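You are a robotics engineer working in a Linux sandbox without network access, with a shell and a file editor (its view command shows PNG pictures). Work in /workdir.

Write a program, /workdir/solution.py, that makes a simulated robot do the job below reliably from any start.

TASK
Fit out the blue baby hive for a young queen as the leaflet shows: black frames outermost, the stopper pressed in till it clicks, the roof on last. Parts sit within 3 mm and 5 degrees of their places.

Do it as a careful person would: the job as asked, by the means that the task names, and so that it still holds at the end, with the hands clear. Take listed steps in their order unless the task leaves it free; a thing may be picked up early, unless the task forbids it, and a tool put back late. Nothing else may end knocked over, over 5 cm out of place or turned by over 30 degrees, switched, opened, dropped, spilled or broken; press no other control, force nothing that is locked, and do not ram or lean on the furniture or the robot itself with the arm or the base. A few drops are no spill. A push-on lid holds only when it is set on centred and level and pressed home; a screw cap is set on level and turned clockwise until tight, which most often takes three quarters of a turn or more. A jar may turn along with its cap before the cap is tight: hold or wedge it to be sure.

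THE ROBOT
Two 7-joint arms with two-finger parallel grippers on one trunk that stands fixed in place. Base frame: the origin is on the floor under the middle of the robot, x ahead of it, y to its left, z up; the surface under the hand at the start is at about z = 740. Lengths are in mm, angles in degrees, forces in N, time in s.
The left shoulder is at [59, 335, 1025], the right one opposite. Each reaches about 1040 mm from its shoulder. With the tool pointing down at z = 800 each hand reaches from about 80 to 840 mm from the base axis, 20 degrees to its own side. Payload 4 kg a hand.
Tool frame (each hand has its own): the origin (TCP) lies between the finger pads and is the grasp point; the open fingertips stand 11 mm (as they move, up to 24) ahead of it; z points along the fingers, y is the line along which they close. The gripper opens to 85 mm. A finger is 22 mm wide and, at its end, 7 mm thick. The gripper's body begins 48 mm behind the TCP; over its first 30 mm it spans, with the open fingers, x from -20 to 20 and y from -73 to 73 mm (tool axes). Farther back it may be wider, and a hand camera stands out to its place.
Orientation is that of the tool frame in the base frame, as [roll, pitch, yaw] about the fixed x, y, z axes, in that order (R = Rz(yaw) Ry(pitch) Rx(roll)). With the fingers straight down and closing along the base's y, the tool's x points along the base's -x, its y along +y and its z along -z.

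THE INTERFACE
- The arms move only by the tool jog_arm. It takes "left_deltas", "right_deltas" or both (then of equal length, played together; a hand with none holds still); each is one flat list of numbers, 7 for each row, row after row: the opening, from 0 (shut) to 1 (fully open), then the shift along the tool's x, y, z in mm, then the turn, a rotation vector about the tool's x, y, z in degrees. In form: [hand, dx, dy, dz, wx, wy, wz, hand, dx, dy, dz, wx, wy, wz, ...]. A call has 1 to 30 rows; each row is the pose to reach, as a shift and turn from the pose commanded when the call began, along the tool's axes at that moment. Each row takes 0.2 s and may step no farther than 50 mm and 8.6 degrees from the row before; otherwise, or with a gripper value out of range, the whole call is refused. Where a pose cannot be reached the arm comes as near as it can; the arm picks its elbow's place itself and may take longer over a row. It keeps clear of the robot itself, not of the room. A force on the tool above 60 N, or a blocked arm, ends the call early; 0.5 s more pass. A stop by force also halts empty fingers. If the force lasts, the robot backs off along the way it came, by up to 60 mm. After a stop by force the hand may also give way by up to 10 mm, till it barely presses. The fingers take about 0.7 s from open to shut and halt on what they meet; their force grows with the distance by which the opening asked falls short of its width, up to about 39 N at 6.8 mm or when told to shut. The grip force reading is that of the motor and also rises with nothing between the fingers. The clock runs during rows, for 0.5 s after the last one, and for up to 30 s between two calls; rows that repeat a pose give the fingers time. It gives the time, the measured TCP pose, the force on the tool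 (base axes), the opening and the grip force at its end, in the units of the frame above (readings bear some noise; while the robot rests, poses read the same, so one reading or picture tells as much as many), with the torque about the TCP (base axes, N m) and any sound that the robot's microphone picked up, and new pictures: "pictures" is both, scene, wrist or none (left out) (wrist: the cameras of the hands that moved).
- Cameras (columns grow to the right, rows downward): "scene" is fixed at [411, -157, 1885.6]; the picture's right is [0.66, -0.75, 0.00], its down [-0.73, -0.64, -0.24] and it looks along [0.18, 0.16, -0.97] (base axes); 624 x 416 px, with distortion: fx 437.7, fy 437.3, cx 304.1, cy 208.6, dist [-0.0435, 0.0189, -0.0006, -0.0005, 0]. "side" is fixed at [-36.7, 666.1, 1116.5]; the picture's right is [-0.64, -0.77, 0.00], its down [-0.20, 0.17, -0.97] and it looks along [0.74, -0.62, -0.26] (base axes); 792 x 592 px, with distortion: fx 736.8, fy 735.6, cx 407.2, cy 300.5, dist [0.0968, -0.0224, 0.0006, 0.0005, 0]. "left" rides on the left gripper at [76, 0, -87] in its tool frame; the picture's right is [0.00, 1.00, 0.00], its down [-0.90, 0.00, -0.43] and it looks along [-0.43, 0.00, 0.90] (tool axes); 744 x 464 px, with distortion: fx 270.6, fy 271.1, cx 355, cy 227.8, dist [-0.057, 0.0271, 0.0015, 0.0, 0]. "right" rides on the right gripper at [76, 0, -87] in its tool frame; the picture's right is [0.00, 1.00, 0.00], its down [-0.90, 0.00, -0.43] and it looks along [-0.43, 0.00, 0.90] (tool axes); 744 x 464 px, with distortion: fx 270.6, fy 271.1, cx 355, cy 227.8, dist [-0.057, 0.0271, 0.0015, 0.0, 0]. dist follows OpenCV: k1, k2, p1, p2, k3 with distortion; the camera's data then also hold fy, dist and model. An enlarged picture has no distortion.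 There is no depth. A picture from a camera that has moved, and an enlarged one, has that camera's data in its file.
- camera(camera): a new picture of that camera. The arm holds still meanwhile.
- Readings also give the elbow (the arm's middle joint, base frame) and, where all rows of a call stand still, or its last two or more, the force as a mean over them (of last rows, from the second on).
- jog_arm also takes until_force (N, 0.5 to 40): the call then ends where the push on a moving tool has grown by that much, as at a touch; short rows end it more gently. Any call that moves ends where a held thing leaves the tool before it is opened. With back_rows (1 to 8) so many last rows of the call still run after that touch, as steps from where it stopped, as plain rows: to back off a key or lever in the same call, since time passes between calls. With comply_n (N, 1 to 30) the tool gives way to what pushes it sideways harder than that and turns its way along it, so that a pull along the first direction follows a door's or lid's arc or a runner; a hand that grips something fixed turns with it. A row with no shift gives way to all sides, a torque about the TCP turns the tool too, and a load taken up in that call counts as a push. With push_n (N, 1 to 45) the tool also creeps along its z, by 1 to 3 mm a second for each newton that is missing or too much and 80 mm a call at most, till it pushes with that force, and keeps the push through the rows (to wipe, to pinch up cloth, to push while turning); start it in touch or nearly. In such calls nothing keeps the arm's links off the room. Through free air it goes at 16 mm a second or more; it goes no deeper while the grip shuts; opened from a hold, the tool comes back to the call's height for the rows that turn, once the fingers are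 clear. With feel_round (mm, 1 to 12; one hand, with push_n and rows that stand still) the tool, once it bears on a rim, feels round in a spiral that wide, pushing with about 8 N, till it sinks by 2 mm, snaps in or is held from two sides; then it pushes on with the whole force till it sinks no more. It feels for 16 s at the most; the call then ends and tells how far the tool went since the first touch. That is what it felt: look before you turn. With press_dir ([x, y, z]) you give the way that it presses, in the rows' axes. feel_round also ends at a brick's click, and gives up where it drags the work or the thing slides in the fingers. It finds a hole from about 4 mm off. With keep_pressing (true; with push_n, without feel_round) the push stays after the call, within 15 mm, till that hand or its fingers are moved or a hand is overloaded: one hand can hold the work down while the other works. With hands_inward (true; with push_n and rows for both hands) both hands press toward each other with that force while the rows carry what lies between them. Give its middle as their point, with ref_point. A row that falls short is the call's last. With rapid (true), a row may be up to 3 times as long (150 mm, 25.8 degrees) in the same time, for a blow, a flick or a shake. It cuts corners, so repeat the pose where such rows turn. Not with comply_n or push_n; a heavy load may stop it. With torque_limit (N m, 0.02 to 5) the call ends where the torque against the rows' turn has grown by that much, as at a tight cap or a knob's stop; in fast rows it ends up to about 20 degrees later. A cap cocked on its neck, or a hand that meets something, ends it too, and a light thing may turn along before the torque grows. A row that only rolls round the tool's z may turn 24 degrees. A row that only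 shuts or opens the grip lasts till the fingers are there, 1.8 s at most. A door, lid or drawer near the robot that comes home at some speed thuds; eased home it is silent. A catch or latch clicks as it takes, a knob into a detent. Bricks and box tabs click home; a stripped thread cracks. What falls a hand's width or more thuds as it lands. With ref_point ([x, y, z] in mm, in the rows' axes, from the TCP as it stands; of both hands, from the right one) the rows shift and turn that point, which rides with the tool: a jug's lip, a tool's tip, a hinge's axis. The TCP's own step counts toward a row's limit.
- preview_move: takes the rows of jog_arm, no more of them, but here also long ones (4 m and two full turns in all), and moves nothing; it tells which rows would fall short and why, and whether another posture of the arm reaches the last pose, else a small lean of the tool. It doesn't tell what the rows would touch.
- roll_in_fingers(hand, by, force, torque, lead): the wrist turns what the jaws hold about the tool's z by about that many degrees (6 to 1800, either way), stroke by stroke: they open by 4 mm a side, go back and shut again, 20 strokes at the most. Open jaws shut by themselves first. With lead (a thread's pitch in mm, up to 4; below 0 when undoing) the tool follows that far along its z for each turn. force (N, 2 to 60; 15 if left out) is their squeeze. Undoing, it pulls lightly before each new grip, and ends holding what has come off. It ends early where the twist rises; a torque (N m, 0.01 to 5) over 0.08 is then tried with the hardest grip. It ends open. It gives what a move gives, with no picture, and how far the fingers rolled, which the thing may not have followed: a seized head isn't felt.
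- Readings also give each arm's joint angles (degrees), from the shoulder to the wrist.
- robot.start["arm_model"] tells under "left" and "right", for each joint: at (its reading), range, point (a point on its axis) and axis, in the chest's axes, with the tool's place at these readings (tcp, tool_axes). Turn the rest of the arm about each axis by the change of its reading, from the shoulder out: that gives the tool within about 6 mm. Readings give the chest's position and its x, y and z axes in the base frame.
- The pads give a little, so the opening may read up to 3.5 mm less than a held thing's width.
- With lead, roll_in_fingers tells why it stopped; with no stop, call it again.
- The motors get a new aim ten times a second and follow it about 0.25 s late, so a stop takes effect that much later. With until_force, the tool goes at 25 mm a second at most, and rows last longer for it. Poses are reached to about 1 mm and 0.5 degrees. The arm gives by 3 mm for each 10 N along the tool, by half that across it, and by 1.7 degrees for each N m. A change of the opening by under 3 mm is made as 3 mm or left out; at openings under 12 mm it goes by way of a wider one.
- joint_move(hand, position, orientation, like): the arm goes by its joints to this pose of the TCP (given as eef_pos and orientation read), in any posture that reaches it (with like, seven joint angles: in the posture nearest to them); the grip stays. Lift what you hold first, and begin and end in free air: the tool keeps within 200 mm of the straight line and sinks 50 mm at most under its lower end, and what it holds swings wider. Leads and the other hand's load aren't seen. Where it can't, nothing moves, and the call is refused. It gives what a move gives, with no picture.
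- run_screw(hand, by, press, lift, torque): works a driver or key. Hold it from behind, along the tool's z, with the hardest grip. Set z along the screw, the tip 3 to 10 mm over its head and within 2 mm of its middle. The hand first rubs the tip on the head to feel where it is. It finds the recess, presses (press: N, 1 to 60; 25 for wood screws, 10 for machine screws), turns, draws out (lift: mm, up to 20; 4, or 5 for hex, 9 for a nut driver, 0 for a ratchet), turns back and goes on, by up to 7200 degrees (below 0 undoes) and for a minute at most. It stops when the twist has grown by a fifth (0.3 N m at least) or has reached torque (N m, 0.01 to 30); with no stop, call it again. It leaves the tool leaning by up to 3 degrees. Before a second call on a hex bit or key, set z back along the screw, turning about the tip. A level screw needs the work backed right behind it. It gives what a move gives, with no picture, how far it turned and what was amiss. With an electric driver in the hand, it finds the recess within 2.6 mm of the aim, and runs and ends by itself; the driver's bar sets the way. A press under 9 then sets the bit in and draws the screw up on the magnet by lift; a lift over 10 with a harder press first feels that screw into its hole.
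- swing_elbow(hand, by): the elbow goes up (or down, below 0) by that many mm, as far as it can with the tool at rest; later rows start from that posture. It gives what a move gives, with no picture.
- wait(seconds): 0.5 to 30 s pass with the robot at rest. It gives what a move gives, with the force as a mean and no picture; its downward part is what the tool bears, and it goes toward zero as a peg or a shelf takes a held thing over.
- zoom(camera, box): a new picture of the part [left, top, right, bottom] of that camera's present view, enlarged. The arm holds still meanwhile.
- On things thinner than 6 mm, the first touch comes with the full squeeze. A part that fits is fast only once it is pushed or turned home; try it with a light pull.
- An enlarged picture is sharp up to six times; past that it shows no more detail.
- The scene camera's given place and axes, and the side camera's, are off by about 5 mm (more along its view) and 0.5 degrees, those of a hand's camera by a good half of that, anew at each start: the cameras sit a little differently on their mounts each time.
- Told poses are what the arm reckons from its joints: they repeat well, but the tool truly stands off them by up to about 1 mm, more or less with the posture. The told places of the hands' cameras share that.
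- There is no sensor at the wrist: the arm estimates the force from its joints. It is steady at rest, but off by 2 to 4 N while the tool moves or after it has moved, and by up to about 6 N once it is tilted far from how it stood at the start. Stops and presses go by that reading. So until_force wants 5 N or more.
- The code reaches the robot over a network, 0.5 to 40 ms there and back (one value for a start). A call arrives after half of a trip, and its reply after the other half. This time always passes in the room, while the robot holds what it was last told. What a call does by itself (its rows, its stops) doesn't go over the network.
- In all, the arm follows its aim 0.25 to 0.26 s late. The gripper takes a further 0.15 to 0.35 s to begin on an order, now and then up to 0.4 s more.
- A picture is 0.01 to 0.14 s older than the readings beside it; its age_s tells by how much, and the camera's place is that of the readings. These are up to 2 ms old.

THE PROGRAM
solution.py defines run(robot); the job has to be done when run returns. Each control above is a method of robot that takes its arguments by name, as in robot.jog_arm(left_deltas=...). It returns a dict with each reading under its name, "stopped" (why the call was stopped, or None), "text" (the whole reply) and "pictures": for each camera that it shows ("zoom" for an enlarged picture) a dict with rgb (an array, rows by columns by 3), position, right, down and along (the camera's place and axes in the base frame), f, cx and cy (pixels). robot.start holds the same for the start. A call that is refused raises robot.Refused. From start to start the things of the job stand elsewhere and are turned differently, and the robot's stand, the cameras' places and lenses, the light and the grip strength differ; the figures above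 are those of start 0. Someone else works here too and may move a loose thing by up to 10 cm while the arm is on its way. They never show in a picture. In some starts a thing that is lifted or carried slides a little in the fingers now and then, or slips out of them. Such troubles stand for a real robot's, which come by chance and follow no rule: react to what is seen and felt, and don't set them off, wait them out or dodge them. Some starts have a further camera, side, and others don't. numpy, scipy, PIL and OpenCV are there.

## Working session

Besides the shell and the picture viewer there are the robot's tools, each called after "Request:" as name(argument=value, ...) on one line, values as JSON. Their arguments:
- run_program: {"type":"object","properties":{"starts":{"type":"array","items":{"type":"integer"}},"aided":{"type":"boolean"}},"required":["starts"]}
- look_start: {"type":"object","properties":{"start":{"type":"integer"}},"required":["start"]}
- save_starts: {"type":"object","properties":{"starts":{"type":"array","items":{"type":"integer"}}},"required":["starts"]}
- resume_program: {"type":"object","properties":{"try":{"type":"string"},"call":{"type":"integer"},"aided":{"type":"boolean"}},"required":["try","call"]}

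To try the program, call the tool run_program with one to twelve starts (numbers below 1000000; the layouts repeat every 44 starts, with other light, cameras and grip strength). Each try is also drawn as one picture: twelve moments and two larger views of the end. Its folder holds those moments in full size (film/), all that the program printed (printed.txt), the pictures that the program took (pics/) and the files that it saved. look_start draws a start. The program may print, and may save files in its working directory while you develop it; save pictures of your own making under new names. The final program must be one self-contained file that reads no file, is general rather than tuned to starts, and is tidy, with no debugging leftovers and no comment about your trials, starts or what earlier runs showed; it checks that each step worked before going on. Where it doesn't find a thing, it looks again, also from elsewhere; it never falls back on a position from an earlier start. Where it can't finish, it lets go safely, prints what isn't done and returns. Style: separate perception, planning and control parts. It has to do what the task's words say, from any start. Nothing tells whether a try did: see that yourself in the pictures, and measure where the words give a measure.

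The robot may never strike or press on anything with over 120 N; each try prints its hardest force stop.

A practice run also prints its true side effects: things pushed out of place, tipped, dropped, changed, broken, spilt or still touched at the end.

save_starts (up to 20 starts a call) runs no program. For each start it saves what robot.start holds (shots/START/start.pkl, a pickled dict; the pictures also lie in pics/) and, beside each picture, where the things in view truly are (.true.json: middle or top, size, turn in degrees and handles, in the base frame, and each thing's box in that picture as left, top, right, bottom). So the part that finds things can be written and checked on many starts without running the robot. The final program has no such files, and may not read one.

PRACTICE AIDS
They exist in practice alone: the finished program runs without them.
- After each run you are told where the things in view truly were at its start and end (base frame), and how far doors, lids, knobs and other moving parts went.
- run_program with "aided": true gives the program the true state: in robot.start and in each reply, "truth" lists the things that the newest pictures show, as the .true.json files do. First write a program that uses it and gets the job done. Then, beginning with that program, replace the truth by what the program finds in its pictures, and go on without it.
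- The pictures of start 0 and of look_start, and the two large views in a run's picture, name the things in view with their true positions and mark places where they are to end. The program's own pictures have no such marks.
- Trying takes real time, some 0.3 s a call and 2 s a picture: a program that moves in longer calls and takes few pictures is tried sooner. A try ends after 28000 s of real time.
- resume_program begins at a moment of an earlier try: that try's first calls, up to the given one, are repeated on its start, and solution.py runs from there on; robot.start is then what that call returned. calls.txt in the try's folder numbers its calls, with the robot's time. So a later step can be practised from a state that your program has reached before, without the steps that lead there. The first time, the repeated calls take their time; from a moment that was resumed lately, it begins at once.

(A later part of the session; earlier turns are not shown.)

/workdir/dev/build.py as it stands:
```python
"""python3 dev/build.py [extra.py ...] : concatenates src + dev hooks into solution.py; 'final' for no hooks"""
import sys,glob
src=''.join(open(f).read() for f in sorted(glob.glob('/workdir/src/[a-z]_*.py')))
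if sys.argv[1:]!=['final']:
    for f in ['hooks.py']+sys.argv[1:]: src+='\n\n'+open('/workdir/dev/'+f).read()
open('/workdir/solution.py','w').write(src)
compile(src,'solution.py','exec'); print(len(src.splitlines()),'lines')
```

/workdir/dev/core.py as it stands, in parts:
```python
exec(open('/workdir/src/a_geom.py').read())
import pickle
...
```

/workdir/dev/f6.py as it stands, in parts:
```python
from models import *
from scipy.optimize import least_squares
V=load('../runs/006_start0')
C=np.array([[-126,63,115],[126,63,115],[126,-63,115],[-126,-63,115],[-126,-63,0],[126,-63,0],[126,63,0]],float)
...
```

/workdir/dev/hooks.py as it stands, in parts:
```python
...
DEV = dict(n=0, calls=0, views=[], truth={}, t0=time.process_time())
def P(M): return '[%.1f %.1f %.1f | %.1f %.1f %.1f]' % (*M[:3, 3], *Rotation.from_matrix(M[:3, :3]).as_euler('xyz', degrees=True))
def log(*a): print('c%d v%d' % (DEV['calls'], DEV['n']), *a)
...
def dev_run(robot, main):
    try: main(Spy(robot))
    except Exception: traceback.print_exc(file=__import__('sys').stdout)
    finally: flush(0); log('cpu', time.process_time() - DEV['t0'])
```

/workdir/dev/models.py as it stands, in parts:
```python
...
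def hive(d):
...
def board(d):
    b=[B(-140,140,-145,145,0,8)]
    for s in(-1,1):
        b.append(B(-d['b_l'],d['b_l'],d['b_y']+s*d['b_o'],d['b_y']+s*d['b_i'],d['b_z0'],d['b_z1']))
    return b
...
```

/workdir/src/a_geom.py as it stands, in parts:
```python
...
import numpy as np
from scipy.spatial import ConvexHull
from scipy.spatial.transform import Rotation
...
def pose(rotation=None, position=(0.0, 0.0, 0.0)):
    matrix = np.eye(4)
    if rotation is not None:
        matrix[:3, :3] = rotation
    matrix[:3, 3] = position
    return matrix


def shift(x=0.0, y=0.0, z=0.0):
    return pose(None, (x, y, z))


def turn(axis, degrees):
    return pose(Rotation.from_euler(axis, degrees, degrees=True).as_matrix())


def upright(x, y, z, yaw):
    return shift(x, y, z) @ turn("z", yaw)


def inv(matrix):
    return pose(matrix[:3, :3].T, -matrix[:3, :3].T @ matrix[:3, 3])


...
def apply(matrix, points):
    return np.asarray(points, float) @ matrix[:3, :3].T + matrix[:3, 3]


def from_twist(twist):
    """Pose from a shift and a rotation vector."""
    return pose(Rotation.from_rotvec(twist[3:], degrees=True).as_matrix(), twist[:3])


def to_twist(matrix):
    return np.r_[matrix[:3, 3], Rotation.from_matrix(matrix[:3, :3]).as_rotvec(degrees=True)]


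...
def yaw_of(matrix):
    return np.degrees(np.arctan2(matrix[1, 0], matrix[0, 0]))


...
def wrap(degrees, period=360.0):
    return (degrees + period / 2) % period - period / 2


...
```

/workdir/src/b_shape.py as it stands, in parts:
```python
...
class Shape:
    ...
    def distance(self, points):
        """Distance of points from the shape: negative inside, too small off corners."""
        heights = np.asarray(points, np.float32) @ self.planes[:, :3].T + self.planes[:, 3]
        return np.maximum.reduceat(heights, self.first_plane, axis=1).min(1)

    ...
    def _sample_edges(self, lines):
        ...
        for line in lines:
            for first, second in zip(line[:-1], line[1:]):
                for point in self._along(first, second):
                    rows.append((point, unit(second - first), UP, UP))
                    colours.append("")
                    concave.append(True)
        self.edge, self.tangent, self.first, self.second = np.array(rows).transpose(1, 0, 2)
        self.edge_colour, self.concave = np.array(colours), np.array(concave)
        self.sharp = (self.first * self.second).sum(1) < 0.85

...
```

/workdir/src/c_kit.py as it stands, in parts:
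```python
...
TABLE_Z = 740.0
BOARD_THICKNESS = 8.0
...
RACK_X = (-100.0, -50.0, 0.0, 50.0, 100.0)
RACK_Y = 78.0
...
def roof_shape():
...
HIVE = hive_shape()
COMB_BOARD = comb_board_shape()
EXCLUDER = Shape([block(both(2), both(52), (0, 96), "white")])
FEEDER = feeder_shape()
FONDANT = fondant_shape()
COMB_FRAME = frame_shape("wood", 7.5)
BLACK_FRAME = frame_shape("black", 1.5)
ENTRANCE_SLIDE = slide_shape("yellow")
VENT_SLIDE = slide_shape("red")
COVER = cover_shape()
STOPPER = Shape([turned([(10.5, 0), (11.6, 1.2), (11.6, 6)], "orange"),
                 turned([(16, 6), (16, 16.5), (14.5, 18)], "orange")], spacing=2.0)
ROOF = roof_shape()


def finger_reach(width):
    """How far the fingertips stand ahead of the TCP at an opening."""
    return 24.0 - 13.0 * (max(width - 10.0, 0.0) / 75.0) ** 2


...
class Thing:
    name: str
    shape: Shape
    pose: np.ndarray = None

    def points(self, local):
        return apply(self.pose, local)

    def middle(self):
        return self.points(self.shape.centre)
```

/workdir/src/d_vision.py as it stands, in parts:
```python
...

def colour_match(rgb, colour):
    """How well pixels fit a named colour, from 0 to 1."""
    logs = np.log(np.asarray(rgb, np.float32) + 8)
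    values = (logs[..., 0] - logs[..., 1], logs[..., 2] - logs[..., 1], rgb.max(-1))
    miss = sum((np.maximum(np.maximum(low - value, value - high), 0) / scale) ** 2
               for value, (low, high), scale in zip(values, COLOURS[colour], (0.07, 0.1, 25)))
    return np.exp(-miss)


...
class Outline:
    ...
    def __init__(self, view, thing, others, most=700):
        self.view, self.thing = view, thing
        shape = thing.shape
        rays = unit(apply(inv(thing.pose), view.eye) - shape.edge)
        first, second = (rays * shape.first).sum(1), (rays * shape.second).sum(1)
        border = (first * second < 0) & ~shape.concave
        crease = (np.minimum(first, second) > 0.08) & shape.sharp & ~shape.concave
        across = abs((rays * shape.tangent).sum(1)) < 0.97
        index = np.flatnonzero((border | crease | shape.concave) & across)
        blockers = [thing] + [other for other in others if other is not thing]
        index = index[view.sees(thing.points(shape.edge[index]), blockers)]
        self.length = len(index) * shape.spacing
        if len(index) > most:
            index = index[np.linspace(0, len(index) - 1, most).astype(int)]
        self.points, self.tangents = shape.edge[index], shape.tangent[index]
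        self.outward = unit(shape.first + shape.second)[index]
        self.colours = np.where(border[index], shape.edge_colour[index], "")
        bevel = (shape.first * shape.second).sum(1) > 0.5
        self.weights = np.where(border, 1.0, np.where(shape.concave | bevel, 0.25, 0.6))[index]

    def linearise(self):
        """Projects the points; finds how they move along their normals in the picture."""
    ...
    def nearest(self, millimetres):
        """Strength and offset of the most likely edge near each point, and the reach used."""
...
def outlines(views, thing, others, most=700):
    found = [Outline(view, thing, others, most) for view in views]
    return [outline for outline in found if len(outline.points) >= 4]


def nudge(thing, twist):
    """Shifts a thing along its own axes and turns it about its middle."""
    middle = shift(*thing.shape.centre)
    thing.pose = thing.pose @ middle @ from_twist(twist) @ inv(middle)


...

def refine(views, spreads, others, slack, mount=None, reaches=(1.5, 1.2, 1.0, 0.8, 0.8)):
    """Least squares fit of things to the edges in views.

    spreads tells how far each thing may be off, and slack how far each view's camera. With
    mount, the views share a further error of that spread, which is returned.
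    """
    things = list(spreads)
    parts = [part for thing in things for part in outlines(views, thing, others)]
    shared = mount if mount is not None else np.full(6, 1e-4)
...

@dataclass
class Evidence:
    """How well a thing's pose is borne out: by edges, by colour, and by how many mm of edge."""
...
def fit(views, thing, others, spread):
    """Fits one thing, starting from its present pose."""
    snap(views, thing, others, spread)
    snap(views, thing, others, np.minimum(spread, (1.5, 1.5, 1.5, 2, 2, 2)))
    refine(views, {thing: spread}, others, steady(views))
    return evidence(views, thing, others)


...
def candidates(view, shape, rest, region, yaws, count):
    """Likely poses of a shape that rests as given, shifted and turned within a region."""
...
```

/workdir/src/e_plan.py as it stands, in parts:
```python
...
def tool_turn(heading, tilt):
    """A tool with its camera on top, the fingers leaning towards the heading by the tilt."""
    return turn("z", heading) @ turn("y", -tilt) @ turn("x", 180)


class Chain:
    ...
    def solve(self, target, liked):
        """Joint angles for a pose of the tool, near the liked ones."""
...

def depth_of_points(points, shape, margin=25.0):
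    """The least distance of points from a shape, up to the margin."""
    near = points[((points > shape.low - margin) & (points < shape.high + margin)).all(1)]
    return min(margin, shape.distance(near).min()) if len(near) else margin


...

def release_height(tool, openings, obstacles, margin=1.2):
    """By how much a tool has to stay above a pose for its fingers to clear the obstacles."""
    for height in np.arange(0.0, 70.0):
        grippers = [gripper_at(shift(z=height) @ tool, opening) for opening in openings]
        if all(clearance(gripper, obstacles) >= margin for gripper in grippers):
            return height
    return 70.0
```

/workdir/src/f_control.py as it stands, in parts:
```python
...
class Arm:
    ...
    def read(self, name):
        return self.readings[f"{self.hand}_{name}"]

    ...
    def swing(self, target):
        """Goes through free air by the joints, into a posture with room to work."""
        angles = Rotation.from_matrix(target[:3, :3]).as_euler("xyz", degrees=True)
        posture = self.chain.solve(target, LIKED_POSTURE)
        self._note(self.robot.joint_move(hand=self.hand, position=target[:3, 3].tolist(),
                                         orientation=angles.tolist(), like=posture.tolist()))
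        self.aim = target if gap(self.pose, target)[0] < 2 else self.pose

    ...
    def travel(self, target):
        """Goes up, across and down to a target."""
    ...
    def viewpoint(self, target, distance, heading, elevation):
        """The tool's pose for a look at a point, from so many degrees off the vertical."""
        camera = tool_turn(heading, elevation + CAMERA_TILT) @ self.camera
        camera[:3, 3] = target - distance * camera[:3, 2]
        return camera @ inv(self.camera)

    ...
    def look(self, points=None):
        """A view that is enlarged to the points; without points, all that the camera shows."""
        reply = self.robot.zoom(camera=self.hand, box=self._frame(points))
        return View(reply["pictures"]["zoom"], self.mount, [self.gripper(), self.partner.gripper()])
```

```bash
cd /workdir; python3 - <<'E'
s=open('/workdir/src/c_kit.py').read()
s=s.replace('''    name: str
    shape: Shape
    pose: np.ndarray = None

''','''    """A shape at a pose. It looks the same when turned about its z by the symmetry."""
    name: str
    shape: Shape
    pose: np.ndarray = None
    symmetry: float = 360.0

''').replace('''        return self.points(self.shape.centre)
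''','''        return self.points(self.shape.centre)

    def box(self, margin=0.0):
        return self.points(self.shape.box + margin * np.sign(self.shape.box - self.shape.centre))

    def at(self, new_pose):
        return Thing(self.name, self.shape, new_pose, self.symmetry)

    def face(self, yaw):
        """Of its poses that look the same, takes the one nearest to a yaw."""
        rest = wrap(yaw - yaw_of(self.pose))
        self.pose = self.pose @ turn("z", rest - wrap(rest, self.symmetry))


def depth_of_points(points, shape, margin=25.0):
    """The least distance of points from a shape, up to the margin."""
    near = points[((points > shape.low - margin) & (points < shape.high + margin)).all(1)]
    return min(margin, shape.distance(near).min()) if len(near) else margin


def clearance(thing, others):
    """The least distance between a thing and others; negative where they overlap."""
    least = 25.0
    for other in others:
        if other is not thing:
            into_other = inv(other.pose) @ thing.pose
            least = min(least, depth_of_points(apply(into_other, thing.shape.edge), other.shape),
                        depth_of_points(apply(inv(into_other), other.shape.edge), thing.shape))
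    return least


def lowest(thing):
    return thing.points(thing.shape.corners)[:, 2].min()
''')
open('/workdir/src/c_kit.py','w').write(s)
s=open('/workdir/src/e_plan.py').read()
a=s.index('def depth_of_points'); b=s.index('def release_height')
s=s[:a]+s[b:]
open('/workdir/src/e_plan.py','w').write(s)

s=open('/workdir/src/d_vision.py').read()
a=s.index('def refine('); b=s.index('@dataclass\nclass Evidence')
s=s[:a]+'''def refine(views, spreads, others, slack, reaches=(1.5, 1.2, 1.0, 0.8, 0.8)):
    """Least squares fit of things to the edges in views.

    spreads tells how far each thing may be off, and slack how far each view's camera.
    """
    things = list(spreads)
    parts = [part for thing in things for part in outlines(views, thing, others)]
    prior = 1 / np.concatenate([spreads[thing] for thing in things] + list(slack)) ** 2
    state = np.zeros(len(prior))
    starts = [view.pose for view in views]
    for millimetres in reaches:
        normal, gradient = np.diag(prior), -prior * state
        for part in parts:
            part.linearise()
            strength, offsets, reach = part.nearest(millimetres)
            weights = 0.6 * part.weights * strength / (1 + (offsets / max(0.7, reach / 3.5)) ** 2) ** 2
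            first = 6 * things.index(part.thing)
            second = 6 * (len(things) + views.index(part.view))
            columns = np.r_[first:first + 6, second:second + 6]
            jacobian = np.c_[part.by_thing, part.by_camera]
            normal[np.ix_(columns, columns)] += jacobian.T @ (jacobian * weights[:, None])
            gradient[columns] += jacobian.T @ (weights * offsets)
        step = np.linalg.solve(normal, gradient)
        state += step
        for thing, twist in zip(things, step.reshape(-1, 6)):
            nudge(thing, twist)
        for view, start, twist in zip(views, starts, state.reshape(-1, 6)[len(things):]):
            view.pose = start @ from_twist(twist)


'''+s[b:]
s=s.replace('''        self.weights = np.where(border, 1.0, np.where(shape.concave | bevel, 0.25, 0.6))[index]''','''        weights = np.where(shape.concave | bevel, 0.25, 0.6)
        self.weights = np.where(border | shape.drawn, 1.0, weights)[index]''')
s+='''

def best_match(views, thing, guesses, others, spread):
    """The pose near one of the guesses that the views bear out best, or None."""
    trials = [thing.at(guess) for guess in guesses]
    others = [other for other in others if other is not thing]
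    scored = [(fit(views, trial, others, spread), trial) for trial in trials]
    for proof, trial in sorted(scored, key=lambda pair: -pair[0].score):
        if proof and clearance(trial, others) > -4:
            return trial.pose
    return None


def mount_error(sightings, hive):
    """How a hand camera sits off its told place, from the hive as seen in several views.

    A sighting is the camera's told pose and the hive's pose in that camera. Also sets the hive.
    """
    middle, start = shift(*hive.shape.centre), hive.pose

    def hive_pose(values):
        level = upright(*start[:2, 3], TABLE_Z, yaw_of(start))
        return level @ from_twist(values[6:])

    def residuals(values):
        back = inv(hive_pose(values) @ middle)
        misses = [to_twist(back @ told @ from_twist(values[:6]) @ seen @ middle)
                  / (0.6, 0.6, 0.6, 0.2, 0.2, 0.2) for told, seen in sightings]
        return np.r_[np.ravel(misses), values / (2.5, 2.5, 3.5, 0.3, 0.3, 0.3, 50, 50, 0.7, 0.1, 0.1, 20)]

    values = least_squares(residuals, np.zeros(12), loss="soft_l1").x
    hive.pose = hive_pose(values)
    return from_twist(values[:6])


class Scene:
    """The things of the job, and which of them rest on which."""

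    def __init__(self):
        self.hive = Thing("hive", HIVE)
        self.board = Thing("comb board", COMB_BOARD)
        self.excluder = Thing("queen excluder", EXCLUDER, symmetry=180)
        self.feeder = Thing("feeder", FEEDER, symmetry=180)
        self.fondants = [Thing("fondant block", FONDANT, symmetry=180) for _ in range(2)]
        self.black_frames = [Thing("black frame", BLACK_FRAME, symmetry=180) for _ in range(2)]
        self.comb_frames = [Thing("comb frame", COMB_FRAME, symmetry=180) for _ in range(3)]
        self.entrance = Thing("entrance slide", ENTRANCE_SLIDE)
        self.vent = Thing("vent slide", VENT_SLIDE)
        self.cover = Thing("inner cover", COVER)
        self.stopper = Thing("stopper", STOPPER, symmetry=1e-3)
        self.roof = Thing("roof", ROOF, symmetry=180)
        self.inner_parts = [*self.black_frames, *self.comb_frames, self.excluder, self.feeder,
                            *self.fondants, self.entrance, self.vent]
        self.top_parts = [self.roof, self.cover, self.stopper]
        self.seats = {}

    def known(self):
        things = [self.hive, self.board, *self.inner_parts, *self.top_parts]
        return [thing for thing in things if thing.pose is not None]

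    def seat(self, part, base):
        self.seats[part] = base, inv(base.pose) @ part.pose

    def follow(self):
        """Takes the things that rest on others along with them."""
        for part, (base, relative) in self.seats.items():
            part.pose = base.pose @ relative

    def riders(self, base):
        direct = [part for part, (under, _) in self.seats.items() if under is base]
        return direct + [rider for part in direct for rider in self.riders(part)]

    def holders(self, thing):
        """The poses in which the comb board's holders would keep a thing."""
        if self.board.pose is None:
            return []
        return [self.board.pose @ shift(*place) for place in HOLDERS.get(thing.shape, ())]

    def search(self, views, thing, region):
        """Looks for a thing that stands anywhere in a region; tells whether it was found."""
        riders = self.riders(thing)
        others = [other for other in self.known() if other not in riders]
        found = best_match(views, thing, self.holders(thing), others, STANDING)
        heights = (0.0,) if thing in (self.hive, self.board) else (BOARD_THICKNESS, 0.0)
        for height in heights if found is None else ():
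            guesses = candidates(views[0], thing.shape, shift(z=TABLE_Z + height), region,
                                 (0, max(thing.symmetry, 1)), 4)
            if thing.symmetry == 360:
                guesses += [guess @ turn("z", 180) for guess in guesses]
            match = best_match(views, thing, guesses + [found] * (found is not None), others, STANDING)
            found = found if match is None else match
        if found is not None:
            thing.pose = found
            self.follow()
        return found is not None
'''
s=s.replace('''def colour_match(''','''# How far a pose may be off, along and about the thing's x, y and z.
STANDING = (4.0, 4.0, 1.0, 1.5, 1.5, 4.0)
NUDGED = (1.5, 1.5, 0.5, 0.15, 0.15, 0.7)
WATCHER_SLACK = (1.0, 1.0, 1.0, 0.15, 0.15, 0.15)


def colour_match(''',1)
s=s.replace('''}


# How far''','''}

# How far''')
open('/workdir/src/d_vision.py','w').write(s)

s=open('/workdir/src/b_shape.py').read()
s=s.replace('''        self.sharp =''','''        self.drawn = np.arange(len(rows)) >= len(kept)
        self.sharp =''')
open('/workdir/src/b_shape.py','w').write(s)
s=open('/workdir/src/a_geom.py').read()
s=s.replace('from scipy.spatial import ConvexHull','from scipy.optimize import least_squares\nfrom scipy.spatial import ConvexHull')
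open('/workdir/src/a_geom.py','w').write(s)
s=open('/workdir/src/c_kit.py').read()
s=s.replace('''ROOF = roof_shape()
''','''ROOF = roof_shape()

RACK = [(x, RACK_Y, 18.0) for x in RACK_X]
SLIDE_SLOTS = [(28.0, y, BOARD_THICKNESS) for y in (-34.0, -104.0)]
HOLDERS = {COMB_FRAME: RACK, BLACK_FRAME: RACK, EXCLUDER: [(-45.0, -80.0, BOARD_THICKNESS)],
           ENTRANCE_SLIDE: SLIDE_SLOTS, VENT_SLIDE: SLIDE_SLOTS}
''')
open('/workdir/src/c_kit.py','w').write(s)
E
cat > dev/survey.py <<'E'
class J: pass
def main(robot):
    readings = dict(robot.start)
    L, R = Arm(robot, readings, 'left'), Arm(robot, readings, 'right'); L.partner, R.partner = R, L
    job = J(); job.scene = sc = Scene(); DEV['job'] = job
    home = lambda a: shift(520, a.side * 340, 1040) @ tool_turn(0, 40)
    for a in (L, R): a.swing(home(a))
    for a in (L, R):
        c = np.array([720., 0, 800])
        a.travel(a.viewpoint(c, 380, -a.side * 15, 20)); v = a.look()
        if a is L:
            t = time.process_time(); print(sc.search([v], sc.hive, ((500, 950), (-250, 250))), P(sc.hive.pose), time.process_time() - t)
        sights = []
        for heading, elev, dist in ((None, 0, 0), (-55, 35, 300), (-20, 8, 230), (20, 38, 280)):
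            if heading is not None:
                a.travel(a.viewpoint(sc.hive.points((0, 0, 90)), dist, a.side * heading, elev))
            v = a.look(sc.hive.box())
            tr = sc.hive.at(sc.hive.pose); e = fit([v], tr, [], (3, 3, 3, .5, .5, .7)); log(P(tr.pose), e)
            sights.append((v.told, inv(v.pose) @ tr.pose))
        a.mount = mount_error(sights, sc.hive); log('mount', to_twist(a.mount), P(sc.hive.pose))
        for told, seen in sights: print(to_twist(inv(sc.hive.pose) @ told @ a.mount @ seen))
        c = np.array([670., a.side * 330, 780]); vs = []
        for heading, elev, dist in ((0, 12, 360), (-35, 35, 340), (35, 35, 340)):
            a.travel(a.viewpoint(c - (50 * np.cos(np.radians(heading * a.side)), 50 * np.sin(np.radians(heading * a.side)), 0), dist, a.side * heading, elev)); vs.append(a.look(c + np.array(list(product((-180, 180), (-200, 200), (-30, 60))))))
        a.travel(home(a))
def run(robot): dev_run(robot, main)
E
python3 dev/build.py survey.py
```

```text
1179 lines
```

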